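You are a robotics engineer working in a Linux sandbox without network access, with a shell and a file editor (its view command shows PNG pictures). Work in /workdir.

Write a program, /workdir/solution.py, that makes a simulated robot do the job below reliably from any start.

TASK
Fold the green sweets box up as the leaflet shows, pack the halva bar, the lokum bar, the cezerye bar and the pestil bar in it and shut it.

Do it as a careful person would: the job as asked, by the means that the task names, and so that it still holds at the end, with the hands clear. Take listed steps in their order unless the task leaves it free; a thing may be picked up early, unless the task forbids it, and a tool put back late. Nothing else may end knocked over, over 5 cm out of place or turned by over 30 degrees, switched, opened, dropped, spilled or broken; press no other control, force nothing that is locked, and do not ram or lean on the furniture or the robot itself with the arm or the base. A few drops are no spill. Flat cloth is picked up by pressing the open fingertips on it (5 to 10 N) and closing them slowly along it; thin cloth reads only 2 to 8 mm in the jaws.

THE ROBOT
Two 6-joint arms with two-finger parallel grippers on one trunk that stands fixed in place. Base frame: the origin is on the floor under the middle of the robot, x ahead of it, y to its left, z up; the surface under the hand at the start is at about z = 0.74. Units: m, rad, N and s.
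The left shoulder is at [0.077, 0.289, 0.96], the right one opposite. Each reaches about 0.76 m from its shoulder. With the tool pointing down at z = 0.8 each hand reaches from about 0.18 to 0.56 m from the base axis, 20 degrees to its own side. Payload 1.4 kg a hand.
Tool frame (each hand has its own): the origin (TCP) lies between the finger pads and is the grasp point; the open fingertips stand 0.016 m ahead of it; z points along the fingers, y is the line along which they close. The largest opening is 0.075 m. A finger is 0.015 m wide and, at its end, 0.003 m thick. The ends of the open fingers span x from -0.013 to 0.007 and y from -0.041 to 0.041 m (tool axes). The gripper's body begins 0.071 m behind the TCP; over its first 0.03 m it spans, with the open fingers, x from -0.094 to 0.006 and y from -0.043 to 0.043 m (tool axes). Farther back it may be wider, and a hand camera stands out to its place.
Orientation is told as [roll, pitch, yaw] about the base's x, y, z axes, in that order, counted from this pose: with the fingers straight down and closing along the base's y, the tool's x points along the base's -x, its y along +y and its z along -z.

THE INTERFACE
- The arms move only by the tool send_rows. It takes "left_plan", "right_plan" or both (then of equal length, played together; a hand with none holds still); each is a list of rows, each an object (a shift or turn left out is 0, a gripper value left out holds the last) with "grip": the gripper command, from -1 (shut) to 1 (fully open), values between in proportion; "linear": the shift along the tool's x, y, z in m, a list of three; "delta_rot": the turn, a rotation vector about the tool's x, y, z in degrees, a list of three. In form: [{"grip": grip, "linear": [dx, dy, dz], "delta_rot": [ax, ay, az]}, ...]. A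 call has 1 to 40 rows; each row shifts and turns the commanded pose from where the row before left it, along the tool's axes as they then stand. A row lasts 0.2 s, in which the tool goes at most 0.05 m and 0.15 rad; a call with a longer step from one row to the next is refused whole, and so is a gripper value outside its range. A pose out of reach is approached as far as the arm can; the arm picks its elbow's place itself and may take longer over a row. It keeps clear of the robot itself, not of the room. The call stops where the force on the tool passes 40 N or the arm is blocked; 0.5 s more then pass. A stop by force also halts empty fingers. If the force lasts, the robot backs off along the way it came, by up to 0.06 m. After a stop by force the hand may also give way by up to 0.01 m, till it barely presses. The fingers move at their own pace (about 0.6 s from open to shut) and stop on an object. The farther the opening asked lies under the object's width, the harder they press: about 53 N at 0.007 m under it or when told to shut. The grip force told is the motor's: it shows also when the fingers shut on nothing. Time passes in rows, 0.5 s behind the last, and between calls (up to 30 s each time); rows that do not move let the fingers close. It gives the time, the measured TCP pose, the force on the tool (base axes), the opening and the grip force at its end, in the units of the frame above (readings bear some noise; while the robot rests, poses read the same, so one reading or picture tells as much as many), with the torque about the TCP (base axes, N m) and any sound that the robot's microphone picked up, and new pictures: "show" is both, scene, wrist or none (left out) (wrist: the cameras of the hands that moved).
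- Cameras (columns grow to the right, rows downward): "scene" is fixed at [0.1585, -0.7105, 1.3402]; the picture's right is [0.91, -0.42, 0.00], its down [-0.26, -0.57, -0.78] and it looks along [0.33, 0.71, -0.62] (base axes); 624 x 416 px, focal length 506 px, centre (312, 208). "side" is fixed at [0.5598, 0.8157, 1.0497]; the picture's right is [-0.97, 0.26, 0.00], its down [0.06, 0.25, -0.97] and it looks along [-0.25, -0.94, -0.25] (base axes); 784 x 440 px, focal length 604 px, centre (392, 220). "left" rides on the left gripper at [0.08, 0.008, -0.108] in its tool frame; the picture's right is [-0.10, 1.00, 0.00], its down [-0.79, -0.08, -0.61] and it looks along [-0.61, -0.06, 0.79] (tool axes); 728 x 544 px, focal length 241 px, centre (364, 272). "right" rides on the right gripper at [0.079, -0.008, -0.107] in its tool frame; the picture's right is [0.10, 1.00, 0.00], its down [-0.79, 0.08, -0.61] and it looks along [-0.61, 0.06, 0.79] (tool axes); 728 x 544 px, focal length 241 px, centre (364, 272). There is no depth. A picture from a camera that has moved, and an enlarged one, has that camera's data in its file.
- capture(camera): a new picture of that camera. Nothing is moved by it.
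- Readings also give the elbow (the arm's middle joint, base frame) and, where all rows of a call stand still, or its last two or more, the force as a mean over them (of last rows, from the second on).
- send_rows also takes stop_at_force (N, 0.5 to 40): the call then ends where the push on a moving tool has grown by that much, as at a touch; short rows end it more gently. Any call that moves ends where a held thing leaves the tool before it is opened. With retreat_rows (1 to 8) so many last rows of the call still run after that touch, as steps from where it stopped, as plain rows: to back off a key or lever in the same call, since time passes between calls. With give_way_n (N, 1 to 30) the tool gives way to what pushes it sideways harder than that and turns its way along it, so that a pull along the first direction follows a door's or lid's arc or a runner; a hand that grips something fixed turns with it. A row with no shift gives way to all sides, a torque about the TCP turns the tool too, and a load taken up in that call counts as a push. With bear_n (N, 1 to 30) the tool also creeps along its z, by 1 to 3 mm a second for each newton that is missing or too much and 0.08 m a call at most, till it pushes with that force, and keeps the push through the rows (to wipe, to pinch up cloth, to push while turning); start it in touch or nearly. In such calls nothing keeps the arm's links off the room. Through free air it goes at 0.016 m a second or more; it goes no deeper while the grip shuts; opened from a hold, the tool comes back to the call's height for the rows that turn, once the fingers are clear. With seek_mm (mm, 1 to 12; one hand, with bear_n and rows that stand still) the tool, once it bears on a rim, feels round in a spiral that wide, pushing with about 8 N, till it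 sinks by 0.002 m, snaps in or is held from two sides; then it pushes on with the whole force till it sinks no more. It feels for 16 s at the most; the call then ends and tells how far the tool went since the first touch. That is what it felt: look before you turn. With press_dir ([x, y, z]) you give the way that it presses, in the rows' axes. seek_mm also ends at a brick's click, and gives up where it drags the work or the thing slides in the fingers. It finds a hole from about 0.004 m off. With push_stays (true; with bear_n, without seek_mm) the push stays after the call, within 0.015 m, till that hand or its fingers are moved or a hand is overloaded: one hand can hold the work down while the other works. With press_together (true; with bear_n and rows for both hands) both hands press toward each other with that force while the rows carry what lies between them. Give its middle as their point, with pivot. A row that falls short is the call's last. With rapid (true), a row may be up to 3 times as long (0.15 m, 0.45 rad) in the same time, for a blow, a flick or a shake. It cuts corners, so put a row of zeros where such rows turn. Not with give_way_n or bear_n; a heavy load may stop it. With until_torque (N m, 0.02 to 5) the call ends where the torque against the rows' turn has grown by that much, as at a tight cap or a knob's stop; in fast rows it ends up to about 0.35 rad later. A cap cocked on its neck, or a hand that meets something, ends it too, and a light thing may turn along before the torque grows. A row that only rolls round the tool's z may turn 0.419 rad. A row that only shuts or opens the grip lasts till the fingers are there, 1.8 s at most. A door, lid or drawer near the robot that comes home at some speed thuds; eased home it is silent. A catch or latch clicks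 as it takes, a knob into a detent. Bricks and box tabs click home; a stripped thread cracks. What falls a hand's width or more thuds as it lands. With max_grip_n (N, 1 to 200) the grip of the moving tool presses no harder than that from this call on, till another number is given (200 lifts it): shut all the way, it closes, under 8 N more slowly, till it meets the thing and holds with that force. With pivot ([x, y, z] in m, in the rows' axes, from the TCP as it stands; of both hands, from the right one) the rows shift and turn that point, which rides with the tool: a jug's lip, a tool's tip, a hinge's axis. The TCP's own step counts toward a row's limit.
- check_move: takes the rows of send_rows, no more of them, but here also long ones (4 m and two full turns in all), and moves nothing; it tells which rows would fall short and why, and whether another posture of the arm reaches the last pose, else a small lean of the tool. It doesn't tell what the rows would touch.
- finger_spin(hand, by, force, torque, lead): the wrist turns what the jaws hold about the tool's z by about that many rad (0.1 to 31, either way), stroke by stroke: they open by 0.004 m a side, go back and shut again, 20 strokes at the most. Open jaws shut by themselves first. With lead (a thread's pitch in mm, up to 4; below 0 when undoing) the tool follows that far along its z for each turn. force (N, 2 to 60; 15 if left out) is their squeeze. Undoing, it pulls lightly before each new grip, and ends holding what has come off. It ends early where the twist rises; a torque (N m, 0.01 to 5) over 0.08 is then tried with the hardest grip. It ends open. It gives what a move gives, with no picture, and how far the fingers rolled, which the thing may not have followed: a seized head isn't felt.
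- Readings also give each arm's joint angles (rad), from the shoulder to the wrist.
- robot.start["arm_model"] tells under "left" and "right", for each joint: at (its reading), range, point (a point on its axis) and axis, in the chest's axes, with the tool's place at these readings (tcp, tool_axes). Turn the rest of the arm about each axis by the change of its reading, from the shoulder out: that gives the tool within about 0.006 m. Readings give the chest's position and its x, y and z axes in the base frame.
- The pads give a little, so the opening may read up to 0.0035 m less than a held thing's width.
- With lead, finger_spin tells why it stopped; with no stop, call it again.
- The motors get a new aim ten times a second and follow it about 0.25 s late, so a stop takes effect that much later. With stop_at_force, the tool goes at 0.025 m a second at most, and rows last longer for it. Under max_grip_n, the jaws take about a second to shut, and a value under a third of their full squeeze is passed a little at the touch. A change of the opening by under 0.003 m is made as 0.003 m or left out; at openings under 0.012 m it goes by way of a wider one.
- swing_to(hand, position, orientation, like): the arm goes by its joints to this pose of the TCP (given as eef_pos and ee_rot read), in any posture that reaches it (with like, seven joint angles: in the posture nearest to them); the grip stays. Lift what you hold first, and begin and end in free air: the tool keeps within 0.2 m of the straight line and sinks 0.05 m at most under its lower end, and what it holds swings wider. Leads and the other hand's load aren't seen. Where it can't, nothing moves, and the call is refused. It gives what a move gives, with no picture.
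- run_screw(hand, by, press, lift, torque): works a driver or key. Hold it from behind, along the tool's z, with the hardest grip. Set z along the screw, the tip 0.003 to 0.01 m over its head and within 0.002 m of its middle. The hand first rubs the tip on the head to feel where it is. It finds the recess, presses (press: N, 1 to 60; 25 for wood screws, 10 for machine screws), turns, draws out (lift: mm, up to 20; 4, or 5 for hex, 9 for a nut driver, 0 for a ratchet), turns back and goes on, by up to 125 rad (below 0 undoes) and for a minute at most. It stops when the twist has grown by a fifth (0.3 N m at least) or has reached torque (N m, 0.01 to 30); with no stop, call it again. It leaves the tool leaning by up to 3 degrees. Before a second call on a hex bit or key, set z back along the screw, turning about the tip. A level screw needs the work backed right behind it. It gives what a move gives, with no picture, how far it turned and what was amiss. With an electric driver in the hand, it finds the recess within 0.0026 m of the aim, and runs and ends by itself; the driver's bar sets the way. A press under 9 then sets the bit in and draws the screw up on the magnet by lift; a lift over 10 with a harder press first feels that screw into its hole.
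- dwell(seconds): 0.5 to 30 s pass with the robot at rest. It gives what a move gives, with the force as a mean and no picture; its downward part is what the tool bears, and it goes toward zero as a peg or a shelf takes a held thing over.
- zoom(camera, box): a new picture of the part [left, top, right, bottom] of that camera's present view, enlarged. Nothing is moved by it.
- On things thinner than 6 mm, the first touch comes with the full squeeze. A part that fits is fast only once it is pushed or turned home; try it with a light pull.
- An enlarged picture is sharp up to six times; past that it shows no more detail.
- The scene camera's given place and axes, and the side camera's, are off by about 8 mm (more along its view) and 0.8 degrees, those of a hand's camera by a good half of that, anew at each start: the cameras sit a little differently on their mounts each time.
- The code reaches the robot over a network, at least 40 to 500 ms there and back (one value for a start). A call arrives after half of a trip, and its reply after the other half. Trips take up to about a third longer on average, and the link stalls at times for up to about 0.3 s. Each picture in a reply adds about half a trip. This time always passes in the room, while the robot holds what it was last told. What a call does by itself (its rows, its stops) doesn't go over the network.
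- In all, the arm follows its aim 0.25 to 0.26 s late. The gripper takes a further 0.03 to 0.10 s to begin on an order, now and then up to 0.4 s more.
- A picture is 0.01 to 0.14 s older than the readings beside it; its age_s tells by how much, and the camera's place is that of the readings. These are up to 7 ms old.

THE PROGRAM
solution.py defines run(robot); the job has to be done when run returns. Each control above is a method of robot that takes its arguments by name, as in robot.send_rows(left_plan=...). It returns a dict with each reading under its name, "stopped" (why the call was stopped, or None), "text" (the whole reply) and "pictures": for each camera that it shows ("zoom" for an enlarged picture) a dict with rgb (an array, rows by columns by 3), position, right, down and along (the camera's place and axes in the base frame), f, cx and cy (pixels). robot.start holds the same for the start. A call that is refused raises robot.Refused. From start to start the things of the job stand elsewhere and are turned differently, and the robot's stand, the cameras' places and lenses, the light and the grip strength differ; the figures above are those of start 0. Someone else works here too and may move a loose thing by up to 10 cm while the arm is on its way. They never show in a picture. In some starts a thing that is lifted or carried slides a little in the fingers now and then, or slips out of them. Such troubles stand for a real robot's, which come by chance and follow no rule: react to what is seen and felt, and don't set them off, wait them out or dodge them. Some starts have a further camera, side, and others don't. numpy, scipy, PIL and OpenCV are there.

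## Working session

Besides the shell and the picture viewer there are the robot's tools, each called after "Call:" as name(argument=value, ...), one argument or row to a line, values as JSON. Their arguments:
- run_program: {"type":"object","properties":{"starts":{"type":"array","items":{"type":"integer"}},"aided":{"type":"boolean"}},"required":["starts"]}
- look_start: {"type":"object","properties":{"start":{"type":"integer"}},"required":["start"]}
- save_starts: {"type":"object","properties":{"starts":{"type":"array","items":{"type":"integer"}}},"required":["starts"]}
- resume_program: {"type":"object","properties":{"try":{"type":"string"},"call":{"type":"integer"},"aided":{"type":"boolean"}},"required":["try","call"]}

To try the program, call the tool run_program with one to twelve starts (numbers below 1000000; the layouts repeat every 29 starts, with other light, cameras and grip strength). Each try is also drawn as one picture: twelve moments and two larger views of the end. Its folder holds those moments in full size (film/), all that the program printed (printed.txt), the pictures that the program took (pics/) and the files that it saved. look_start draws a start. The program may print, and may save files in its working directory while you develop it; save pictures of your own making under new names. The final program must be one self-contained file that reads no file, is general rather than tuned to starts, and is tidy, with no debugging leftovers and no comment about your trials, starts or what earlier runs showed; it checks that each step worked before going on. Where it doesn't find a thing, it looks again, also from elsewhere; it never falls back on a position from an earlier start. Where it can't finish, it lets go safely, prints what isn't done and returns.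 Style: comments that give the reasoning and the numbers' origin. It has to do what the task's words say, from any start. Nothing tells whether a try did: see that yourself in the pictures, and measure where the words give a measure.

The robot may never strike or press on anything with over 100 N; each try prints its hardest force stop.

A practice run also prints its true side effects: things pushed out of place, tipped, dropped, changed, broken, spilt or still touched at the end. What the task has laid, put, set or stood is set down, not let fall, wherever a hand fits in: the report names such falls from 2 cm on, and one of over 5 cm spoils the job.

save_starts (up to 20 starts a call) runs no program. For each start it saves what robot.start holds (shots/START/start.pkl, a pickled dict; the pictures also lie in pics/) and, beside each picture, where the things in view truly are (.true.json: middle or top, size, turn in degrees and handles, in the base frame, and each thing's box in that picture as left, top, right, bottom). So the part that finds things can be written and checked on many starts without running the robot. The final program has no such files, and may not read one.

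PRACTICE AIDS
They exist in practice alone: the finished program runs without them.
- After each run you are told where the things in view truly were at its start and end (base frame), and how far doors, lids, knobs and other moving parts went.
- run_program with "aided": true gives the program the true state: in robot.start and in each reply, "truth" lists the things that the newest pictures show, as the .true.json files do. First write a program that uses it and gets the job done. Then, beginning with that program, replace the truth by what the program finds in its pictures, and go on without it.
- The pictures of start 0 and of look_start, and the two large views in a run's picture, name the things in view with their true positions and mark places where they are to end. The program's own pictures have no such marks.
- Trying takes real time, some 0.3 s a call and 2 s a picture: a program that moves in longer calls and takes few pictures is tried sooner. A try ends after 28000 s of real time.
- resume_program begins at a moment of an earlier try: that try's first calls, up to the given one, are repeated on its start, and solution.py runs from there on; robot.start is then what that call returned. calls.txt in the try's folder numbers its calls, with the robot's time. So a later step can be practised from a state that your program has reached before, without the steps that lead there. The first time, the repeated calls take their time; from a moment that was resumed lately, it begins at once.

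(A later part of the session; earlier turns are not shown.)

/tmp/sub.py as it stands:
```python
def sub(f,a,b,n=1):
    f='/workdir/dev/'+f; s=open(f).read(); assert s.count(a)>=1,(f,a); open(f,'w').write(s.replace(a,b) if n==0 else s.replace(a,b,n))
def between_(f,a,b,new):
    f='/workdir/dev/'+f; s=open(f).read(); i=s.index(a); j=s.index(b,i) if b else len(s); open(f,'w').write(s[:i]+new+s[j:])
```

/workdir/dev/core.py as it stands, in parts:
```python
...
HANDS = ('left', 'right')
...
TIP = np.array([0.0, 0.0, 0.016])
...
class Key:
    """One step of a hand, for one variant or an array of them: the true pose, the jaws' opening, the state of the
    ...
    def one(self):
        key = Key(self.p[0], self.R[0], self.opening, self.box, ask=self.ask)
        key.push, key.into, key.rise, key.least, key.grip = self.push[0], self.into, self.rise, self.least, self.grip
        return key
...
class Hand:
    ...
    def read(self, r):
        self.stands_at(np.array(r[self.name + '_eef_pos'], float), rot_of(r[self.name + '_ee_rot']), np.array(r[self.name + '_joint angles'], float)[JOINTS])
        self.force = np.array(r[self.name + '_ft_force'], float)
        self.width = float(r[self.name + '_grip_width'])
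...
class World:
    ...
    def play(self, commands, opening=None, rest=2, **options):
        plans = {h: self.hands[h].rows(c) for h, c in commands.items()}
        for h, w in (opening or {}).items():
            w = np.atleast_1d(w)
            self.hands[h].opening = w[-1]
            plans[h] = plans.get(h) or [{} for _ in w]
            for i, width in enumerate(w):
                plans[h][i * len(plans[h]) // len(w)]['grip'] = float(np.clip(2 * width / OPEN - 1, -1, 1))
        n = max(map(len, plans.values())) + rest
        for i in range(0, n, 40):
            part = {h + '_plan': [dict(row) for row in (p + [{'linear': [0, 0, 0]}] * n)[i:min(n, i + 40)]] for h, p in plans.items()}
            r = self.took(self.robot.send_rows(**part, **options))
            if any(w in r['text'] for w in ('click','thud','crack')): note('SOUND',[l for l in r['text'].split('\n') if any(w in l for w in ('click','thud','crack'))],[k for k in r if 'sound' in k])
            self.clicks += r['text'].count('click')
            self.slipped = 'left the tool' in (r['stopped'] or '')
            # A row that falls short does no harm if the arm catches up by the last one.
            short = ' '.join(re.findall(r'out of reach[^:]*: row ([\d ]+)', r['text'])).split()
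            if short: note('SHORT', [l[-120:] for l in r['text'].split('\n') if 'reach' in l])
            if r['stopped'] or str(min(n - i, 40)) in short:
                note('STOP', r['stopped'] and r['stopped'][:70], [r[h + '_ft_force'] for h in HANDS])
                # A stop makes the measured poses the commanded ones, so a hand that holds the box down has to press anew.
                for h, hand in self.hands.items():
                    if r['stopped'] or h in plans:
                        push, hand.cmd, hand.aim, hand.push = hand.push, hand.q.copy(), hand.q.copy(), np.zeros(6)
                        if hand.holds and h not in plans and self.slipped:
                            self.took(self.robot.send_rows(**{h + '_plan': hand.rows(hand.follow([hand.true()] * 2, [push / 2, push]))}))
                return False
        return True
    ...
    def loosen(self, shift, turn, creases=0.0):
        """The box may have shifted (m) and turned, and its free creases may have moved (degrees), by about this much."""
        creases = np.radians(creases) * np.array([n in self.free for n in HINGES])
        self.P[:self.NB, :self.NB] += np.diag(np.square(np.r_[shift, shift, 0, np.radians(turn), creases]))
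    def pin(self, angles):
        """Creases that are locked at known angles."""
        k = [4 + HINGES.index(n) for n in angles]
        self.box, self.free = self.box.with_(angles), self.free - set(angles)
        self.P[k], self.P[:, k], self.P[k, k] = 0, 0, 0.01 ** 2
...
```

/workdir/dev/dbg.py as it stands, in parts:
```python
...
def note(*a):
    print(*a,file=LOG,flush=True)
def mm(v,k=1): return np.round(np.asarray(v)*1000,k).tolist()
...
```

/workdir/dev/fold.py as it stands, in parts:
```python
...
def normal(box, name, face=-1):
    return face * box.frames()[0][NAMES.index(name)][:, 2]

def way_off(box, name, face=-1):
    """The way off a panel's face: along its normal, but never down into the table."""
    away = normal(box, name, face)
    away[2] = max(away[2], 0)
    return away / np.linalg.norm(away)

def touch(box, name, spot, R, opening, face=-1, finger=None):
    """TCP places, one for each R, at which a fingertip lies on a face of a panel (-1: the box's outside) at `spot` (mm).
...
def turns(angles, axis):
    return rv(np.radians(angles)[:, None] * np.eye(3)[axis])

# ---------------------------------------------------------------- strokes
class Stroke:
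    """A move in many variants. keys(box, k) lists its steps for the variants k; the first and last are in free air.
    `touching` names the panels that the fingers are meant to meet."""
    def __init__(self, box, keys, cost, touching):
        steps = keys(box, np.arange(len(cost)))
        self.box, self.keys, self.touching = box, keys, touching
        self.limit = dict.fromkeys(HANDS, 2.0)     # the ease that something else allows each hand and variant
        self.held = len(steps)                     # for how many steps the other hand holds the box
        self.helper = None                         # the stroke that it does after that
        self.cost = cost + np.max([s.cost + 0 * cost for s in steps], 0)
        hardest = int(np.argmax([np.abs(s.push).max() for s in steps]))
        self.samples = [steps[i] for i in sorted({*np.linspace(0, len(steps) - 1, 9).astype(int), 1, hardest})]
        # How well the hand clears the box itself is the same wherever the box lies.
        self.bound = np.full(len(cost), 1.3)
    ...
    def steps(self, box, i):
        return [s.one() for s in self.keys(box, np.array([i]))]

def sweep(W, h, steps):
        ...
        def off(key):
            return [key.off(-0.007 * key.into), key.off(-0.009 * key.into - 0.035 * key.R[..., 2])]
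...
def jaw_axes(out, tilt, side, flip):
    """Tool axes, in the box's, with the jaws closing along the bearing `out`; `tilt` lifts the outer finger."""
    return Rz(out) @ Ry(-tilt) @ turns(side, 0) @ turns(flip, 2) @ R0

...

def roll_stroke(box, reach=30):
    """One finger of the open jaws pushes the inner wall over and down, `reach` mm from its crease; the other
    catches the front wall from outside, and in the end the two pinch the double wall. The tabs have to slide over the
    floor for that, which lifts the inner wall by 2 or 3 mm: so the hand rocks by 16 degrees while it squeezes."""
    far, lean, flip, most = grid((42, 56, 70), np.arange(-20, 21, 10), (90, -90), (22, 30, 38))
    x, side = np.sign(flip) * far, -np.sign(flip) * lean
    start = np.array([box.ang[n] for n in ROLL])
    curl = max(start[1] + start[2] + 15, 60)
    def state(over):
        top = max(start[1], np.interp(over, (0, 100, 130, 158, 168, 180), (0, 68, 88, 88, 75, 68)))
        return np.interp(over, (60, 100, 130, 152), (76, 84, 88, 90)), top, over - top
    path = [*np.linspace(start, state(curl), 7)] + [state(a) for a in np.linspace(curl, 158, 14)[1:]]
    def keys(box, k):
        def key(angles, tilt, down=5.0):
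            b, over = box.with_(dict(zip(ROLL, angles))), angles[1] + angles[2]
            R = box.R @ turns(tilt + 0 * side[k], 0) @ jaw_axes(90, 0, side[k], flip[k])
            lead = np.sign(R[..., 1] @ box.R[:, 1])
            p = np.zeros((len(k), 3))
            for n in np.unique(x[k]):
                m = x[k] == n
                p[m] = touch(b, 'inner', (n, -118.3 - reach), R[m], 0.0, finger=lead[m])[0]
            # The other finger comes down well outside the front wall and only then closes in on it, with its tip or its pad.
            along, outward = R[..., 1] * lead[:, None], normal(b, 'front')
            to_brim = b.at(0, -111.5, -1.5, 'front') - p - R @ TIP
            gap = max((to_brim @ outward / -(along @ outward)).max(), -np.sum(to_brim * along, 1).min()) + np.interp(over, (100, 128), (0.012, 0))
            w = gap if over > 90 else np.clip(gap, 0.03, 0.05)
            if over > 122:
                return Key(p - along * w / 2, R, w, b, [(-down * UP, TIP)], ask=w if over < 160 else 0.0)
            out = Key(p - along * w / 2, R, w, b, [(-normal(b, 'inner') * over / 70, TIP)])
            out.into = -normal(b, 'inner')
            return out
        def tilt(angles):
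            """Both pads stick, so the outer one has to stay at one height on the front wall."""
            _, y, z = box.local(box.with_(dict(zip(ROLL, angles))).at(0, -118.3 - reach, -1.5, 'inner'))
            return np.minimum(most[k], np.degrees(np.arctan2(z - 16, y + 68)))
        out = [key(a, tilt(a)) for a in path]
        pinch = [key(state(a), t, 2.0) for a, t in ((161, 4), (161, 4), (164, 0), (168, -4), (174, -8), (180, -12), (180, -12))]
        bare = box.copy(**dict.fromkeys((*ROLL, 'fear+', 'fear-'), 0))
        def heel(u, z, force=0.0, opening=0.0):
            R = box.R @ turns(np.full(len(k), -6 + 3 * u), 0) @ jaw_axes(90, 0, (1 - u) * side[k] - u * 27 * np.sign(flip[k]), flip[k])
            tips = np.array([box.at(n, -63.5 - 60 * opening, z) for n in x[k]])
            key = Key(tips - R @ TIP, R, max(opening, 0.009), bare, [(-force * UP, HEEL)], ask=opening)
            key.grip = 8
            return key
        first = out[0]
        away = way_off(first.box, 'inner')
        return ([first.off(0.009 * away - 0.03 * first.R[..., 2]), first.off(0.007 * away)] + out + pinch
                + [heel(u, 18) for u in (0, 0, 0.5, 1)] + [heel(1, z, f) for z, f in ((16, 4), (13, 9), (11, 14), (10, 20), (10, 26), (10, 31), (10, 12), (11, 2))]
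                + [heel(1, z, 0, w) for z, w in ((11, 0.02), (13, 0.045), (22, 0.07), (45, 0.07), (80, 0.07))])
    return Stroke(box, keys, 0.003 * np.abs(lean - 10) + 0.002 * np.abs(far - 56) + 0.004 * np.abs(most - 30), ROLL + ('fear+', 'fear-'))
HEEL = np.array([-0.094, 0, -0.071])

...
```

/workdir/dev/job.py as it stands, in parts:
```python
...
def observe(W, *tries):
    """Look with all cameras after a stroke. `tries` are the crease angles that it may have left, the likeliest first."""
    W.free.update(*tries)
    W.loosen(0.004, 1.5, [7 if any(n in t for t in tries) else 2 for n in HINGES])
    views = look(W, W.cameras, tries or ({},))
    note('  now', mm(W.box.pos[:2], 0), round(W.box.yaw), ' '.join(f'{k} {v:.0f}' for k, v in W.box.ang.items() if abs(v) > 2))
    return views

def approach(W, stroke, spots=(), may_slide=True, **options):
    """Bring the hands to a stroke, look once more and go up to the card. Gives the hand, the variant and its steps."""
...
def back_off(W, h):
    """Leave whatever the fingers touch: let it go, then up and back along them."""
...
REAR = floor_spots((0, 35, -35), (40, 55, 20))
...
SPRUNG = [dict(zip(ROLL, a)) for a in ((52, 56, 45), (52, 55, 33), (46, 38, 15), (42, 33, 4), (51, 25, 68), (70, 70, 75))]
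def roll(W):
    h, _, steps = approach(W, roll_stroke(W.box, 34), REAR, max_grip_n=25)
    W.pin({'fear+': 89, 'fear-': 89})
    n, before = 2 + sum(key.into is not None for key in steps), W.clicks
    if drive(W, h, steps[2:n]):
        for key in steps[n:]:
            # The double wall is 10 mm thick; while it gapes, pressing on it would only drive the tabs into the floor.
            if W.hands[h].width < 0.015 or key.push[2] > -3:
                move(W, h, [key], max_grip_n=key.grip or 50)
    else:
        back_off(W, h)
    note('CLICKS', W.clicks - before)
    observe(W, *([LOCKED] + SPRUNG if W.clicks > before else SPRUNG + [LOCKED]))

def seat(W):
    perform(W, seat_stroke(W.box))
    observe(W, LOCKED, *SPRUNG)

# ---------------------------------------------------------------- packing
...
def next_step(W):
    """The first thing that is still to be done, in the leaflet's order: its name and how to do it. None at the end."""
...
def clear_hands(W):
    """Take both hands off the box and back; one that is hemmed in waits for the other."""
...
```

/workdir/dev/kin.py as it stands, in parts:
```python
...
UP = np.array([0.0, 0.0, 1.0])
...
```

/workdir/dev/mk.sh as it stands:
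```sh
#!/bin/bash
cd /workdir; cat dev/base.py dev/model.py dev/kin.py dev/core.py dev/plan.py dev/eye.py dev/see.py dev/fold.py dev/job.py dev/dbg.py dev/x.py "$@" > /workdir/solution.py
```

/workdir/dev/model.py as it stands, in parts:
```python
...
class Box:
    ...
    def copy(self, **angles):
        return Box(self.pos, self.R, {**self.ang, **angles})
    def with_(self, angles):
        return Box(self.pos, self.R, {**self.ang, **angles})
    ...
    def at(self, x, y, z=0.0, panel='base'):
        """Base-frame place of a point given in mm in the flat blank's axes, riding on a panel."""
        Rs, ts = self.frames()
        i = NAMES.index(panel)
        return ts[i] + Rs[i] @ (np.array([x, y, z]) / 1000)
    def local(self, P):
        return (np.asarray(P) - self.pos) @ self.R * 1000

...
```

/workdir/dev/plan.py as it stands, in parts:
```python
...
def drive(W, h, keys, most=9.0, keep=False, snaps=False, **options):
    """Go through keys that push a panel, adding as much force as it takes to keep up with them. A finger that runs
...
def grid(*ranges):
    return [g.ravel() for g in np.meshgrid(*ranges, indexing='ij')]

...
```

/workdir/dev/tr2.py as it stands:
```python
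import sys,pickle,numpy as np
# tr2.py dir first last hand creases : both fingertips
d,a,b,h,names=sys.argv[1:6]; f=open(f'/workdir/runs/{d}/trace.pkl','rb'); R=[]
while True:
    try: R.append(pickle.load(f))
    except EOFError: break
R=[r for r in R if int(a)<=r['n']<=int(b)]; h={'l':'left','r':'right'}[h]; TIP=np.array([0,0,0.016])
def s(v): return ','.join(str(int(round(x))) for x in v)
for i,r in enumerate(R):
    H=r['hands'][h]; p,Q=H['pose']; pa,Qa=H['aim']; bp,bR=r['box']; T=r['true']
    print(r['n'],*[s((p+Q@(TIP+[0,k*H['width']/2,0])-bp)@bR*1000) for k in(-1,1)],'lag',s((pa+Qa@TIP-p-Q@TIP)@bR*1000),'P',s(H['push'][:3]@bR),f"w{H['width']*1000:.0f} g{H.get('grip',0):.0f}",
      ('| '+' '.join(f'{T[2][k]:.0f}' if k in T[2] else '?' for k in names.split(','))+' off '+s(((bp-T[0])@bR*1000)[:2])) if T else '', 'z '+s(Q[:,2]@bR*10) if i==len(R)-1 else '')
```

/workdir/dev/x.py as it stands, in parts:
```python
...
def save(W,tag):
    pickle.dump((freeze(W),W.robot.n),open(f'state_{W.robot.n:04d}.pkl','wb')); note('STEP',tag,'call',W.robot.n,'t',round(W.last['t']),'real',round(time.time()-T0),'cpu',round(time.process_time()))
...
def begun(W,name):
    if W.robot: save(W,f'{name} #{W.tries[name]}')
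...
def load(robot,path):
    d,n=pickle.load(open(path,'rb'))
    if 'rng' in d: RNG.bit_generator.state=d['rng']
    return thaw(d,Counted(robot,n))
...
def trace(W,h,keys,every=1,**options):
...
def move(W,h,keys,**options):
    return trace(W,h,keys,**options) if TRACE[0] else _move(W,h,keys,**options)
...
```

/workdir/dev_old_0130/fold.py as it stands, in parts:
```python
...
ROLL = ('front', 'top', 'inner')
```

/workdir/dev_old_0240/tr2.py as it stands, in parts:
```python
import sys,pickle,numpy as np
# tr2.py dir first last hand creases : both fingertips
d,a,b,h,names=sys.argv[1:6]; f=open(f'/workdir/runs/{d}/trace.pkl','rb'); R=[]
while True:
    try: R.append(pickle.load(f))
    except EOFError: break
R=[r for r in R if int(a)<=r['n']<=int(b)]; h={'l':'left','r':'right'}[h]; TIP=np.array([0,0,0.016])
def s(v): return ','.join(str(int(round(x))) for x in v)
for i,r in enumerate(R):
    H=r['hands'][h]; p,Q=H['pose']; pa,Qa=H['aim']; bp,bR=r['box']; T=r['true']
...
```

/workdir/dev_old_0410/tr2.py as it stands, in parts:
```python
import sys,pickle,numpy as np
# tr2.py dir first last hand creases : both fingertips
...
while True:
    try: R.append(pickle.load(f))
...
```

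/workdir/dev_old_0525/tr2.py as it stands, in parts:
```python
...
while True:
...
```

```bash
cd /workdir; python3 dev/tr2.py 086_start3 575 612 r front,top,inner; echo; python3 dev/tr2.py 089_start48 700 735 r front,top,inner; grep -A8 'CLICKS' runs/089_start48/log.txt | cut -c1-150
```

```text
575 -69,-75,18 -69,-33,40 lag -1,0,0 P -2,0,-4 w48 g0 | 91 24 88 off 11,4 
576 -71,-71,20 -70,-33,35 lag 0,-1,0 P -2,-1,-4 w41 g0 | 91 24 97 off 11,4 
577 -69,-68,20 -69,-35,28 lag -1,-1,1 P 0,0,-5 w34 g0 | 89 23 109 off 11,4 
578 -69,-67,21 -69,-38,26 lag -1,-1,0 P 0,0,-5 w30 g0 | 90 24 114 off 11,4 
579 -68,-67,22 -69,-39,24 lag -1,-1,-1 P 0,0,-5 w28 g0 | 90 26 117 off 11,4 
580 -70,-66,21 -70,-40,20 lag 0,-2,0 P 0,0,-5 w26 g0 | 90 27 122 off 12,4 
581 -69,-68,21 -69,-42,20 lag -1,-2,0 P 0,0,-5 w26 g0 | 90 27 122 off 11,5 
582 -68,-69,21 -69,-43,17 lag -2,-3,1 P 0,0,-5 w26 g0 | 90 29 125 off 11,5 
583 -69,-68,21 -69,-49,18 lag -1,-1,-1 P 0,0,-2 w19 g0 | 91 39 125 off 11,5 
584 -69,-68,21 -69,-54,19 lag -1,-1,-1 P 0,0,-2 w14 g0 | 91 49 124 off 11,5 
585 -69,-68,20 -69,-57,19 lag -1,-1,-1 P 0,0,-2 w11 g0 | 91 56 123 off 11,5 
586 -69,-68,20 -69,-58,18 lag -1,-2,-1 P 0,0,-2 w10 g0 | 91 58 121 off 10,5 
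587 -69,-68,20 -69,-58,18 lag -1,-2,-1 P 0,0,-2 w10 g0 | 91 58 121 off 10,5 
588 -69,-68,20 -69,-58,18 lag -1,-2,-1 P 0,0,-2 w10 g0 | 91 58 121 off 10,5 
589 -70,-67,20 -70,-57,19 lag 1,-2,-1 P 0,0,0 w11 g0 | 91 59 120 off 10,5 
590 -70,-68,20 -70,-57,19 lag 0,-1,-2 P 0,0,0 w11 g0 | 91 59 120 off 10,5 
591 -71,-68,21 -71,-58,20 lag 1,-1,-3 P 0,0,0 w10 g0 | 91 59 120 off 10,5 
592 -71,-68,22 -71,-59,21 lag 1,0,-4 P 0,0,0 w10 g0 | 91 60 119 off 10,5 
593 -71,-69,23 -71,-59,22 lag 1,0,-7 P 0,0,-4 w10 g0 | 91 60 119 off 10,5 
594 -70,-68,22 -71,-59,21 lag 0,0,-9 P 0,0,-9 w9 g0 | 90 61 119 off 10,5 
595 -70,-68,21 -71,-59,21 lag 0,0,-10 P 0,0,-14 w10 g0 | 90 68 112 off 10,5 
596 -71,-68,21 -71,-59,21 lag 1,0,-11 P 0,0,-20 w10 g0 | 90 80 101 off 10,5 
597 -74,-69,18 -74,-60,18 lag 4,1,-8 P 0,0,-26 w10 g0 | 90 80 101 off 10,5 
598 -75,-70,18 -75,-61,17 lag 5,2,-8 P 0,0,-31 w10 g0 | 90 80 101 off 10,5 
599 -71,-68,21 -71,-59,20 lag 0,0,-11 P 0,0,-12 w10 g0 | 90 80 101 off 10,5 
600 -71,-68,23 -71,-59,22 lag 1,0,-12 P 0,0,-2 w10 g0 | 90 80 101 off 10,6 
601 -71,-74,22 -71,-54,21 lag 1,0,-11 P 0,0,-1 w20 g0 | 90 79 100 off 10,6 
602 -70,-74,20 -70,-54,19 lag 0,-1,-9 P 0,0,0 w20 g0 | 90 79 100 off 10,6 
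603 -71,-91,23 -71,-46,20 lag 0,2,-9 P 0,0,0 w45 g0 | 90 78 100 off 10,6 
604 -73,-105,25 -73,-35,21 lag 3,3,-1 P 0,0,0 w70 g0 | 90 78 100 off 10,6 
605 -65,-100,45 -65,-30,42 lag -5,-3,2 P 0,0,0 w70 g0 | 90 78 100 off 10,6 
606 -68,-102,67 -68,-32,64 lag -2,0,1 P 0,0,0 w70 g0 | 90 78 100 off 10,5 
607 -69,-101,82 -69,-32,78 lag -1,-1,0 P 0,0,0 w70 g0 | 90 78 100 off 10,5 
612 -104,-285,175 -118,-216,174 lag -1,0,-3 P 0,0,0 w70 g0 | 90 78 100 off 11,4 z 3,0,-10

700 -69,-81,34 -69,-38,59 lag -1,-2,-1 P -1,1,-2 w49 g0 | 90 7 78 off -5,5 
701 -70,-82,27 -70,-36,54 lag 0,0,-1 P -1,0,-2 w53 g1 | 91 8 85 off -4,5 
702 -70,-82,21 -70,-36,48 lag 0,1,0 P -1,0,-2 w53 g0 | 91 10 93 off -4,5 
703 -72,-77,18 -71,-34,43 lag 2,-1,0 P -1,0,-3 w50 g0 | 91 10 100 off -4,5 
704 -71,-74,17 -71,-34,40 lag 1,0,-2 P -1,0,-3 w46 g0 | 91 11 105 off -4,5 
705 -71,-70,17 -71,-35,35 lag 1,0,-3 P 0,-1,-3 w40 g1 | 90 11 112 off -4,5 
706 -72,-68,23 -72,-41,25 lag 2,-4,-7 P 0,0,-2 w28 g21 | 90 21 118 off -4,5 
707 -72,-68,23 -72,-45,25 lag 2,-2,-7 P 0,0,-2 w22 g22 | 90 28 120 off -4,5 
708 -72,-67,23 -72,-51,23 lag 2,0,-5 P 0,0,-2 w16 g20 | 90 36 125 off -4,5 
709 -72,-68,24 -72,-55,23 lag 2,0,-5 P 0,0,-2 w14 g20 | 91 44 124 off -4,5 
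710 -72,-69,24 -72,-57,23 lag 2,0,-5 P 0,0,-2 w12 g24 | 91 52 124 off -4,5 
711 -72,-70,24 -72,-59,22 lag 2,-2,-4 P 0,0,-2 w11 g29 | 91 58 121 off -4,5 
712 -72,-70,24 -72,-59,22 lag 2,-2,-4 P 0,0,-2 w12 g29 | 91 59 120 off -4,5 
713 -72,-69,24 -72,-58,22 lag 1,1,-6 P 0,0,0 w11 g6 | 91 59 120 off -4,4 
714 -72,-69,23 -72,-58,22 lag 2,0,-4 P 0,0,0 w11 g5 | 90 59 120 off -4,4 
715 -74,-68,23 -74,-59,23 lag 4,0,-5 P 0,0,0 w10 g6 | 91 59 120 off -4,4 
716 -74,-69,24 -74,-59,23 lag 3,1,-5 P 0,0,0 w10 g6 | 91 59 119 off -5,4 
717 -74,-69,24 -74,-60,23 lag 4,1,-7 P 0,0,-4 w10 g6 | 90 60 119 off -4,4 
718 -74,-69,23 -74,-59,23 lag 4,1,-10 P 0,0,-9 w10 g6 | 90 62 117 off -4,4 
719 -73,-69,22 -74,-59,22 lag 4,1,-11 P 0,0,-14 w10 g8 | 90 76 104 off -4,4 
720 -74,-70,21 -74,-60,21 lag 4,1,-11 P 0,0,-20 w10 g8 | 90 80 100 off -4,4 
721 -77,-70,18 -77,-60,17 lag 7,2,-8 P 0,0,-26 w10 g7 | 90 80 100 off -4,4 
722 -78,-70,17 -78,-60,17 lag 8,2,-7 P 0,0,-31 w10 g7 | 90 81 100 off -4,4 
723 -74,-70,21 -74,-60,21 lag 3,1,-12 P 0,0,-12 w10 g7 | 90 81 100 off -4,4 
724 -74,-70,24 -74,-60,23 lag 4,1,-13 P 0,0,-2 w10 g7 | 90 81 100 off -4,4 
725 -72,-73,23 -72,-54,22 lag 2,-1,-12 P 0,0,-1 w20 g0 | 90 80 99 off -4,5 
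726 -70,-73,23 -70,-54,21 lag 0,-1,-11 P 0,0,0 w20 g0 | 90 80 99 off -4,5 
727 -69,-88,21 -69,-43,19 lag -2,0,-7 P 0,0,0 w45 g0 | 90 80 100 off -4,5 
728 -71,-105,23 -71,-36,19 lag 1,3,1 P 0,0,0 w70 g0 | 90 79 100 off -4,5 
729 -67,-102,45 -67,-33,42 lag -3,0,2 P 0,0,0 w70 g0 | 90 79 100 off -4,5 
730 -68,-102,66 -68,-33,62 lag -2,-1,2 P 0,0,0 w70 g0 | 90 79 100 off -4,5 
731 -69,-102,82 -69,-32,78 lag -1,-1,0 P 0,0,0 w70 g0 | 90 79 100 off -4,5 z -5,0,-9
CLICKS 2
  SEARCH same 0.57 0.57
look 732 lrss 488/851 off [-4.0, 6.0, 1.0] 1 front 98/90 top 84/79 inner 87/100 fear+ 86/90 fear- 83/90
  now [389.0, -137.0] 8 front 98 top 84 inner 87 side+ 90 fear+ 86 bear+ 92 side- 87 fear- 83 bear- 89
STEP flap edge #1 call 735 t 1169 real 1636 cpu 174
READY left 7 1.04
look 741 l 137/165 off [-4.0, 1.0, 2.0] 0 top 90/79 inner 89/100
look 748 lrss 712/964 off [-5.0, 8.0, 2.0] 1 top 90/79 inner 89/100
  now [387.0, -119.0] 7 front 90 top 90 inner 89 flap 17 side+ 90 fear+ 90 bear+ 94 side- 89 fear- 90 bear- 92
```

```bash
cd /workdir; cat > /tmp/q.py <<'E'
import sys,pickle,numpy as np
d,a,b=sys.argv[1:4]; f=open(f'/workdir/runs/{d}/trace.pkl','rb'); R=[]
while True:
    try: R.append(pickle.load(f))
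    except EOFError: break
for r in R:
    if int(a)<=r['n']<=int(b) and r['true']:
        T=r['true']; H=r['hands'][sys.argv[4]]; Q=r['box'][1].T@H['pose'][1]
        print(r['n'],' '.join(f'{k} {v:.1f}' for k,v in T[2].items() if k in('front','top','inner','side+','side-','fear+','fear-')),T[3],'y',np.round(np.degrees(np.arcsin(Q[2,1])),1),'F',np.round(H['force'],0),H['push'][2])
E
python3 /tmp/q.py 086_start3 590 603 right; echo; python3 /tmp/q.py 090_start7 634 648 right; echo;  python3 /tmp/q.py 089_start48 714 728 right; grep -n 'STEP roll' runs/086_start1/log.txt runs/086_start28/log.txt;  grep -n -A3 'CLICKS 2' runs/086_start1/log.txt runs/086_start28/log.txt | cut -c1-120
```

```text
590 fear- 90.0 inner 120.4 side- 87.8 top 58.8 front 90.6 side+ 87.8 0 y -7.5 F [-5. -4.  1.] 0.0
591 fear- 90.0 inner 119.8 side- 87.8 top 59.3 front 90.6 side+ 87.8 0 y -5.4 F [-7. -4.  2.] 0.0
592 fear- 90.0 inner 119.3 side- 87.9 top 59.7 front 90.6 side+ 87.9 0 y -3.4 F [-10.  -4.   4.] 0.0
593 fear- 90.0 inner 119.0 side- 87.9 top 60.3 front 90.6 side+ 87.9 0 y -3.5 F [-11.  -4.  10.] -4.0
594 fear- 90.0 inner 118.6 side- 87.9 top 60.9 front 90.5 side+ 87.9 0 y -3.4 F [-12.  -4.  16.] -9.0
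595 fear- 90.0 inner 111.9 side- 88.2 top 68.0 front 90.5 side+ 88.2 0 y -3.4 F [-9. -3. 22.] -14.0
596 fear- 90.0 inner 100.9 side- 88.8 top 79.5 front 90.5 side+ 88.8 0 y -3.4 F [-8. -1. 28.] -20.0
597 fear- 90.0 inner 100.9 side- 88.8 top 79.5 front 90.5 side+ 88.8 0 y -3.6 F [-6. -2. 32.] -26.0
598 fear- 90.0 inner 100.8 side- 88.8 top 79.7 front 90.5 side+ 88.8 0 y -3.7 F [-5. -0. 37.] -31.0
599 fear- 90.0 inner 100.6 side- 88.8 top 79.8 front 90.5 side+ 88.8 0 y -3.4 F [-6. -1. 21.] -12.0
600 fear- 90.0 inner 100.6 side- 88.8 top 79.8 front 90.5 side+ 88.8 0 y -3.3 F [3. 2. 2.] -2.0
601 fear- 89.6 inner 100.4 side- 88.8 top 78.6 front 89.5 side+ 88.8 0 y -3.1 F [3. 2. 1.] -1.0
602 fear- 89.6 inner 100.4 side- 88.8 top 78.6 front 89.5 side+ 88.8 0 y -2.8 F [6. 4. 1.] 0.0
603 fear- 89.6 inner 100.4 side- 88.8 top 78.5 front 89.5 side+ 88.8 0 y -3.4 F [0. 0. 8.] 0.0

634 inner 102.6 fear- 90.2 side+ 85.9 front 89.1 top 45.5 side- 85.9 0 y -4.4 F [ 3.  3. -0.] 0.0
635 inner 112.4 fear- 90.4 side+ 87.1 front 90.2 top 54.7 side- 87.1 0 y -5.4 F [0. 1. 8.] 0.0
636 inner 115.5 fear- 90.0 side+ 88.1 front 90.5 top 64.2 side- 88.1 0 y -4.0 F [-6. -2.  3.] 0.0
637 inner 113.4 fear- 90.0 side+ 88.1 front 90.5 top 66.4 side- 88.1 0 y -3.3 F [-10.  -1.   7.] 0.0
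638 inner 108.1 fear- 89.9 side+ 88.4 front 90.4 top 72.1 side- 88.4 0 y -3.5 F [-11.  -1.  12.] -4.0
639 inner 104.8 fear- 89.8 side+ 88.6 front 90.4 top 75.6 side- 88.6 0 y -3.5 F [-7. -0. 17.] -9.0
640 inner 100.9 fear- 89.8 side+ 88.8 front 90.3 top 79.6 side- 88.8 0 y -3.5 F [-4.  1. 23.] -14.0
641 inner 99.7 fear- 89.8 side+ 88.8 front 90.4 top 80.8 side- 88.8 0 y -3.6 F [-7.  2. 30.] -20.0
642 inner 96.5 fear- 89.9 side+ 88.9 front 90.4 top 84.1 side- 88.9 0 y -3.9 F [-7.  1. 34.] -26.0
643 inner 90.9 fear- 89.9 side+ 89.2 front 90.4 top 89.8 side- 89.2 0 y -4.0 F [-4.  3. 38.] -31.0
644 inner 90.0 fear- 89.9 side+ 89.3 front 90.4 top 90.6 side- 89.3 0 y -3.6 F [-6.  2. 23.] -12.0
645 inner 90.0 fear- 89.9 side+ 89.3 front 90.4 top 90.6 side- 89.3 0 y -3.5 F [2. 3. 3.] -2.0
646 inner 90.0 fear- 89.6 side+ 89.3 front 89.3 top 89.1 side- 89.3 0 y -3.2 F [3. 3. 2.] -1.0
647 inner 90.0 fear- 89.6 side+ 89.3 front 89.3 top 89.1 side- 89.3 0 y -3.0 F [3. 3. 1.] 0.0
648 inner 90.2 fear- 89.6 side+ 89.3 front 90.0 top 88.9 side- 89.3 0 y -3.3 F [3. 0. 4.] 0.0

714 top 58.7 side- 87.8 fear- 90.0 side+ 87.8 front 90.5 inner 119.5 0 y -5.8 F [2. 1. 4.] 0.0
715 top 58.8 side- 87.8 fear- 90.0 side+ 87.8 front 90.6 inner 119.9 0 y -4.3 F [-7. -2.  3.] 0.0
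716 top 59.4 side- 87.8 fear- 90.0 side+ 87.8 front 90.6 inner 119.3 0 y -3.1 F [-12.  -2.   6.] 0.0
717 top 59.8 side- 87.9 fear- 90.0 side+ 87.9 front 90.5 inner 119.0 0 y -3.2 F [-12.  -2.  11.] -4.0
718 top 62.2 side- 88.0 fear- 89.9 side+ 88.0 front 90.4 inner 116.9 0 y -3.2 F [-11.  -2.  17.] -9.0
719 top 76.1 side- 88.6 fear- 89.6 side+ 88.6 front 90.0 inner 104.2 0 y -3.2 F [-6. -0. 22.] -14.0
720 top 80.3 side- 88.8 fear- 89.6 side+ 88.8 front 89.9 inner 100.2 0 y -3.2 F [-3.  1. 28.] -20.0
721 top 80.3 side- 88.8 fear- 89.6 side+ 88.8 front 89.9 inner 100.2 0 y -3.3 F [-4.  0. 32.] -26.0
722 top 80.6 side- 88.8 fear- 89.6 side+ 88.8 front 90.0 inner 99.9 0 y -3.3 F [ 1.  1. 35.] -31.0
723 top 80.8 side- 88.8 fear- 89.6 side+ 88.8 front 90.0 inner 99.7 0 y -3.2 F [-3.  0. 19.] -12.0
724 top 80.8 side- 88.8 fear- 89.6 side+ 88.8 front 90.0 inner 99.7 0 y -3.2 F [4. 2. 2.] -2.0
725 top 79.6 side- 88.8 fear- 89.6 side+ 88.8 front 89.5 inner 99.3 0 y -3.5 F [2. 2. 1.] -1.0
726 top 79.6 side- 88.8 fear- 89.6 side+ 88.8 front 89.5 inner 99.3 0 y -3.4 F [ 4.  2. -0.] 0.0
727 top 79.5 side- 88.8 fear- 89.6 side+ 88.8 front 89.5 inner 99.5 0 y -3.4 F [3. 1. 6.] 0.0
728 top 79.4 side- 88.8 fear- 89.6 side+ 88.8 front 89.5 inner 99.5 0 y -3.3 F [ 6.  1. -3.] 0.0
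runs/086_start1/log.txt:114:STEP roll #1 call 608 t 858 real 1433 cpu 142
runs/086_start1/log.txt:131:STEP roll #2 call 697 t 978 real 1641 cpu 160
runs/086_start28/log.txt:120:STEP roll #1 call 579 t 972 real 1535 cpu 150
runs/086_start28/log.txt:125:STEP roll #2 call 587 t 989 real 1557 cpu 154
runs/086_start1/log.txt:136:CLICKS 2
runs/086_start1/log.txt-137-look 751 lrss 693/851 off [1.0, 3.0, 1.0] 1 fear- 97/90
runs/086_start1/log.txt-138-  now [384.0, 20.0] -12 front 88 top 92 inner 87 side+ 87 fear+ 88 bear+ 84 side- 89 fear- 9
runs/086_start1/log.txt-139-STEP bear+ #2 call 754 t 1044 real 1778 cpu 164
--
runs/086_start28/log.txt:139:CLICKS 2
runs/086_start28/log.txt-140-  SCAN ('front', 'top', 'inner') [88. 75. 69.] [85. 98.  0.] 8 -29
runs/086_start28/log.txt-141-  SEARCH same 0.66 0.7
runs/086_start28/log.txt-142-look 674 lrss 548/827 off [-3.0, 1.0, 3.0] 0 top 81/87 inner 97/92
```

```bash
cd /workdir; python3 - <<'E'
exec(open('/tmp/sub.py').read())
between_('fold.py','def roll_stroke','HEEL = np','''def roll_stroke(box, reach=30):
    """One finger of the open jaws pushes the inner wall over and down, `reach` mm from its crease; the other
    catches the front wall from outside. Then the two pinch the double wall, and the gripper's body presses it home."""
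    far, lean, flip, most = grid((42, 53, 64), np.arange(-20, 21, 10), (90, -90), (22, 30, 38))
    x, side = np.sign(flip) * far, -np.sign(flip) * lean
    start = np.array([box.ang[n] for n in ROLL])
    curl = max(start[1] + start[2] + 15, 60)
    def state(over):
        top = max(start[1], np.interp(over, (0, 100, 130), (0, 68, 88)))
        return np.interp(over, (60, 100, 130, 152), (76, 84, 88, 90)), top, over - top
    path = [*np.linspace(start, state(curl), 7)] + [state(a) for a in np.linspace(curl, 158, 14)[1:]]
    def keys(box, k):
        def push(angles):
            b, over = box.with_(dict(zip(ROLL, angles))), angles[1] + angles[2]
            # Both pads stick, so the hand tilts to keep the outer one at one height on the front wall.
            _, y, z = box.local(b.at(0, -118.3 - reach, -1.5, 'inner'))
            R = box.R @ turns(np.minimum(most[k], np.degrees(np.arctan2(z - 16, y + 68))), 0) @ jaw_axes(90, 0, side[k], flip[k])
            lead = np.sign(R[..., 1] @ box.R[:, 1])
            p = np.zeros((len(k), 3))
            for n in np.unique(x[k]):
                m = x[k] == n
                p[m] = touch(b, 'inner', (n, -118.3 - reach), R[m], 0.0, finger=lead[m])[0]
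            # The other finger comes down well outside the front wall and only then closes in on it, with its tip or its pad.
            along, outward = R[..., 1] * lead[:, None], normal(b, 'front')
            to_brim = b.at(0, -111.5, -1.5, 'front') - p - R @ TIP
            gap = max((to_brim @ outward / -(along @ outward)).max(), -np.sum(to_brim * along, 1).min()) + np.interp(over, (100, 128), (0.012, 0))
            w = gap if over > 90 else np.clip(gap, 0.03, 0.05)
            if over > 122:
                return Key(p - along * w / 2, R, w, b, [(-5 * UP, TIP)])
            out = Key(p - along * w / 2, R, w, b, [(-normal(b, 'inner') * over / 70, TIP)])
            out.into = -normal(b, 'inner')
            return out
        bare = box.copy(**dict.fromkeys((*ROLL, 'fear+', 'fear-'), 0))
        def astride(w, z, tilt=0, lean=0.0, force=0 * UP, at=TIP, grip=None):
            """The jaws `w` mm apart with the outer pad on the front wall and the inner tip `z` mm high; they shut if given a grip."""
            R = box.R @ turns(np.full(len(k), tilt), 0) @ jaw_axes(90, 0, (1 - lean) * side[k] - lean * 27 * np.sign(flip[k]), flip[k])
            tips = np.array([box.at(n, min(w / 2, 24.5) - 68.1, z - w / 2 * np.sin(np.radians(tilt))) for n in x[k]])
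            key = Key(tips - R @ TIP, R, w / 1000, bare, [(force, at)], 0.0 if grip else None)
            key.grip = grip
            return key
        def heel(w, z, force, grip=None):
            key = astride(10, z, -3, 1, -force * UP, HEEL, grip)
            key.opening, key.ask = w / 1000, 0.0 if grip else w / 1000
            return key
        pushes = [push(a) for a in path]
        first, away = pushes[0], way_off(pushes[0].box, 'inner')
        return {'near': [first.off(0.009 * away - 0.03 * first.R[..., 2]), first.off(0.007 * away)],
                'push': [key for key in pushes if key.into is not None],
                'pinch': [key for key in pushes if key.into is None] + [astride(w, 18, 2, grip=25) for w in (16, 12)],
                # The tabs clear the floor only while the wall's top is bent by less than 78 degrees. To unbend it, the inner
                # wall is let back until its edge lies on the pad, and squeezed against its creases; then it slides off the tilted pad.
                'unbend': [astride(w, 20, force=3 * box.R[:, 1]) for w in (25, 37, 49, 49)] + [astride(w, 20, grip=45) for w in (46, 42, 40)]
                          + [astride(w, z, tilt, grip=20) for w, z, tilt in ((40, 18, 6), (36, 17, 12), (28, 18, 16), (16, 19, 10), (10, 18, 2))],
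                'press': [astride(10, 18, -3, lean, grip=8) for lean in (0, 0.5, 1)] + [heel(10, z, f, 8) for z, f in ((16, 4), (13, 9), (11, 14), (10, 20))]
                         + [heel(18, z, f) for z, f in ((10, 20), (10, 26), (10, 31), (10, 12), (11, 2))],
                'leave': [heel(w, z, 0) for z, w in ((11, 20), (13, 45), (22, 70), (45, 70), (80, 70))]}
    return Stroke(box, keys, 0.003 * np.abs(lean - 10) + 0.002 * np.abs(far - 53) + 0.004 * np.abs(most - 30), ROLL + ('fear+', 'fear-'))
''')
sub('fold.py','''    """A move in many variants. keys(box, k) lists its steps for the variants k; the first and last are in free air.
    `touching` names the panels that the fingers are meant to meet."""
    def __init__(self, box, keys, cost, touching):
        steps = keys(box, np.arange(len(cost)))
''','''    """A move in many variants. keys(box, k) lists its steps for the variants k, in named parts if it has any; the first
    and last are in free air. `touching` names the panels that the fingers are meant to meet."""
    def __init__(self, box, keys, cost, touching):
        steps = joined(keys(box, np.arange(len(cost))))
''')
sub('fold.py','''        return [s.one() for s in self.keys(box, np.array([i]))]
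''','''        return [s.one() for s in joined(self.keys(box, np.array([i])))]
    def parts(self, box, i):
        return {name: [s.one() for s in part] for name, part in self.keys(box, np.array([i])).items()}
''')
sub('fold.py','class Stroke:','''def joined(parts):
    return sum(parts.values(), []) if isinstance(parts, dict) else parts

class Stroke:''')
between_('job.py','def roll(W):',"    note('CLICKS'",'''def roll(W):
    stroke, before = roll_stroke(W.box), W.clicks
    h, i, _ = approach(W, stroke, REAR, max_grip_n=25)
    parts = stroke.parts(W.box, i)
    W.pin({'fear+': 89, 'fear-': 89})
    def do(part):
        """Tells whether the double wall is shut after this part: it is 10 mm thick then."""
        for key in parts[part]:
            move(W, h, [key], max_grip_n=key.grip or 25)
        note('  ', part, mm(W.hands[h].width))
        return W.hands[h].width < 0.015
    if drive(W, h, parts['push']):
        if any(map(do, ('pinch', 'unbend', 'unbend'))):
            do('press')
        do('leave')
    else:
        back_off(W, h)
''')
sub('core.py',"note('SOUND',[l","note('SOUND',self.robot.n,[l")
sub('core.py',",[k for k in r if 'sound' in k])",")")
E
cat > dev/e57.py <<'E'
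def state_for(robot,cands):
    """dev: the saved state whose time is that of the resumed moment"""
    for d,c in cands:
        W=load(robot,f'/workdir/runs/{d}/state_{c:04d}.pkl')
        if all(np.linalg.norm(W.hands[h].p_read-robot.start[h+'_eef_pos'])<0.002 for h in HANDS): return W,d,c
    raise Exception('no state')
def steps_until(W,stop,most):
    for _ in range(most):
        step=next_step(W)
        if step is None: return note('DONE')
        name,action=step
        if stop(name): return
        W.whim=0.05*W.tries[name]; W.tries[name]+=1; begun(W,name)
        try: action()
        except Trouble as e:
            note('TROUBLE',e); clear_hands(W); W.loosen(0.006,2,5); observe(W)
def run2(robot):
    W,d,c=state_for(robot,[('086_start7',520)])
    W.tries['roll']=0
    steps_until(W,lambda n:n not in('roll','seat'),2)
    begun(W,'seat'); seat(W)
    save(W,'end')
E
dev/mk.sh dev/e57.py; cat dev/off.py
```

```text
import os,sys,pickle
os.makedirs('/tmp/off',exist_ok=True); _cwd=os.getcwd(); os.chdir('/tmp/off')
exec(''.join(open('/workdir/dev/'+f).read() for f in('base.py','model.py','kin.py','core.py','plan.py','eye.py','see.py','fold.py','job.py','dbg.py','x.py')))
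os.chdir(_cwd)
class Fake:
    def __init__(s,n): s.start=pickle.load(open(f'/workdir/shots/{n}/start.pkl','rb'))
def why(W,h,s,touching=(),mate=None):
    """binding constraints for one key"""
    hand=W.hands[h]; out={}
    depth=np.r_[TIP[2]-hand_balls(s.opening)[:,2],[1]*(3+ARM_BALLS)]; margin=np.clip(0.003+0.1*depth,0,0.012)
    for told in (0,1):
        p,R=hand.told(s.p[None],s.R[None],s.push[None]) if told else (s.p[None],s.R[None])
        q,room,j=hand.chain.ik(p,R); out['room%d'%told]=float(((room+0.02)/0.05 if told else (room-0.03)/0.2)[0]),int(np.argmin(np.minimum(q-hand.chain.lo,hand.chain.hi-q)))
        c,r=arm_balls(p,R,j,s.opening)
        g=np.where(depth>0.02+told,c[...,2]-r-TABLE-CARD,1)[0]/margin; out['table%d'%told]=g.min(),g.argmin()
        for name,b in (TRUNK if told else {**TRUNK,**W.things,**panel_blocks(s.box or W.box)}).items():
            counts=depth>0.045 if name in touching else depth<1 if name==h else True
            g=np.where(counts,block_gap(c,r,b)-(0.003 if told else -0.004*(name in TRUNK)),1)[0]/margin; out[name+str(told)]=g.min(),g.argmin()
    return ' '.join(f'{k}:{v[0]:.2f}#{v[1]}' for k,v in sorted(out.items(),key=lambda kv:kv[1][0])[:2])
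def diag(W,st,n=3):
    keys=st.keys(W.box,np.arange(len(st.cost)))
    for h in HANDS:
        sc=np.array([ease(W,h,s.p,s.R,s.opening,s.box,NOBODY,st.touching,-9,s.push) for s in keys[::2]+keys[-1:]])
        for i in np.argsort(st.cost-sc.min(0))[:n]:
            j=sc[:,i].argmin(); s=(st.steps(W.box,i)[::2]+st.steps(W.box,i)[-1:])[j]
            print(h,i,round(sc[j,i],2),'cost',round(st.cost[i],2),'key',2*j,'z',s.R[:,2].round(2),'x',s.R[:,0].round(2),why(W,h,s,st.touching))

import json,glob
def shot_truth(n): return sum([json.load(open(f))['things'] for f in glob.glob(f'/workdir/shots/{n}/pics/000_*.true.json')],[])

def offline(W,verbose=True):
    """perfect tracking, no pictures; reports how near the commanded poses come"""
    g=globals(); W.stat=dict(calls=0,rows=0,looks=0,arm=9,trunk=9)
    def play(commands,opening=None,rest=2,**options):
        n=0
        for h,w in (opening or {}).items(): W.hands[h].opening=W.hands[h].width=np.atleast_1d(w)[-1]
        for h in opening or {}:
            if options.get('max_grip_n')==16 and W.hands[h].width==0: W.hands[h].width=0.06
        for h,c in commands.items():
            H=W.hands[h]; n=max(n,len(H.rows(c))); H.q=H.aim.copy()
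            P,Q=H.chain.fk(np.array(c)); a,r=arm_balls(P,Q,H.chain.ik(P,Q)[2],H.opening); m=shape_of(W,other(h))
            gap=ball_gap(a,r,m[1],m[2]); tr=min(block_gap(a,r,b).min() for k,b in TRUNK.items() if k!=h)
            if hasattr(W,'out') and (gap.min()<0.002 or tr<0.0): W.out.append(f'NEAR({h[0]},{mm(gap.min(),0)},{mm(tr,0)})')
            if verbose and (gap.min()<0.006 or tr<0.002): print('   NEAR',h,'row',gap.argmin(),'of',len(gap),mm(gap.min()),'trunk',mm(tr))
            W.stat['arm']=min(W.stat['arm'],gap.min()); W.stat['trunk']=min(W.stat['trunk'],tr)
        W.stat['calls']+=1; W.stat['rows']+=n+rest
        W.last={h+'_grip_force':0 for h in HANDS}; W.last['t']=0
        return True
    W.play=play; W.true=None
    def look(W,cams,*a,**k): W.stat['looks']+=len(cams)
    g['look']=look; g['truth_now']=g['save']=lambda *a,**k:None; g['note']=print if verbose else lambda *a:None
    Hand.learn=lambda s,b:None
    return W
```

Call:
resume_program(
  try="086_start7",
  call=520,
  aided=true,
)

```text
start 7: the program ran to its end; ended at 1196 s after 167 calls; force stops 2, the hardest at 42 N; side effects: none; picture: runs/091_start7/film.png
truly, at the start (base frame, m): green sweets box middle [0.394, -0.186, 0.741], turned 9.0 degrees; halva bar middle [0.297, 0.228, 0.749], turned 61.0 degrees; green sweets box inside top [0.394, -0.184, 0.743], turned 9.0 degrees; lokum bar middle [0.627, 0.201, 0.749], turned -118.0 degrees; cezerye bar middle [0.319, -0.429, 0.749], turned -13.0 degrees; pestil bar middle [0.487, -0.405, 0.749], turned -77.0 degrees; green sweets box left lid wing middle [0.259, -0.029, 0.741], turned to 0.0 degrees (shut 90.0, open 0.0); green sweets box lid middle [0.367, -0.015, 0.741], turned to -0.0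 degrees (shut 90.0, open 0.0); green sweets box lid flap middle [0.354, 0.064, 0.741], turned to 0.0 degrees (shut 90.0, open 0.0); green sweets box left back ear middle [0.263, -0.117, 0.741], turned to 0.0 degrees (shut 90.0, open 0.0); green sweets box back wall middle [0.38, -0.098, 0.741], turned to -0.0 degrees (shut 90.0, open 0.0); green sweets box left front ear middle [0.291, -0.295, 0.741], turned to -0.0 degrees (shut 90.0, open 0.0); green sweets box left side middle [0.276, -0.205, 0.741], turned to 0.0 degrees (shut 90.0, open 0.0); green sweets box front wall middle [0.408, -0.274, 0.741], turned to -0.0 degrees (shut 90.0, open 0.0); green sweets box wall top middle [0.412, -0.299, 0.741], turned to -0.0 degrees (shut 90.0, open 0.0); green sweets box inner wall middle [0.416, -0.324, 0.741], turned to 0.0 degrees (shut 90.0, open 0.0)
truly, at the end (base frame, m): green sweets box middle [0.388, -0.085, 0.742], turned -12.0 degrees; halva bar middle [0.297, 0.228, 0.749], turned 61.0 degrees; green sweets box inside top [0.388, -0.083, 0.743], turned -12.0 degrees; lokum bar middle [0.627, 0.201, 0.749], turned -118.0 degrees; cezerye bar middle [0.319, -0.429, 0.749], turned -13.0 degrees; pestil bar middle [0.487, -0.405, 0.749], turned -77.0 degrees; green sweets box inner wall middle [0.367, -0.183, 0.776], turned to 56.5 degrees (shut 90.0, open 0.0); green sweets box front wall middle [0.369, -0.171, 0.747], turned to 13.1 degrees (shut 90.0, open 0.0); green sweets box wall top middle [0.364, -0.194, 0.755], turned to 55.5 degrees (shut 90.0, open 0.0); green sweets box right front ear middle [0.444, -0.161, 0.768], turned to 90.7 degrees (shut 90.0, open 0.0); green sweets box left front ear middle [0.306, -0.132, 0.767], turned to 89.1 degrees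 (shut 90.0, open 0.0); green sweets box right side middle [0.485, -0.106, 0.764], turned to 81.6 degrees (shut 90.0, open 0.0); green sweets box left side middle [0.291, -0.064, 0.764], turned to 84.8 degrees (shut 90.0, open 0.0); green sweets box right back ear middle [0.474, -0.039, 0.768], turned to 90.5 degrees (shut 90.0, open 0.0); green sweets box left back ear middle [0.33, -0.007, 0.766], turned to 88.2 degrees (shut 90.0, open 0.0); green sweets box back wall middle [0.407, 0.003, 0.742], turned to -0.2 degrees (shut 90.0, open 0.0)
truly, parts that move: green sweets box left lid wing turns from 90 (shut) to 0 (open) degrees: 0 at the start, 0 to 0 on the way, 0 at the end; green sweets box lid turns from 90 (shut) to 0 (open) degrees: -0 at the start, -0 to 0.1 on the way, -0 at the end; green sweets box lid flap turns from 90 (shut) to 0 (open) degrees: 0 at the start, 0 to 0 on the way, 0 at the end; green sweets box left back ear turns from 90 (shut) to 0 (open) degrees: 0 at the start, 0 to 88.3 on the way, 88.2 at the end; green sweets box back wall turns from 90 (shut) to 0 (open) degrees: -0 at the start, -0.3 to 0.9 on the way, -0.2 at the end; green sweets box left front ear turns from 90 (shut) to 0 (open) degrees: -0 at the start, -0 to 150.5 on the way, 89.1 at the end; green sweets box left side turns from 90 (shut) to 0 (open) degrees: 0 at the start, 0 to 92.2 on the way, 84.8 at the end; green sweets box front wall turns from 90 (shut) to 0 (open) degrees: -0 at the start, -0 to 90.7 on the way, 13.1 at the end
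```

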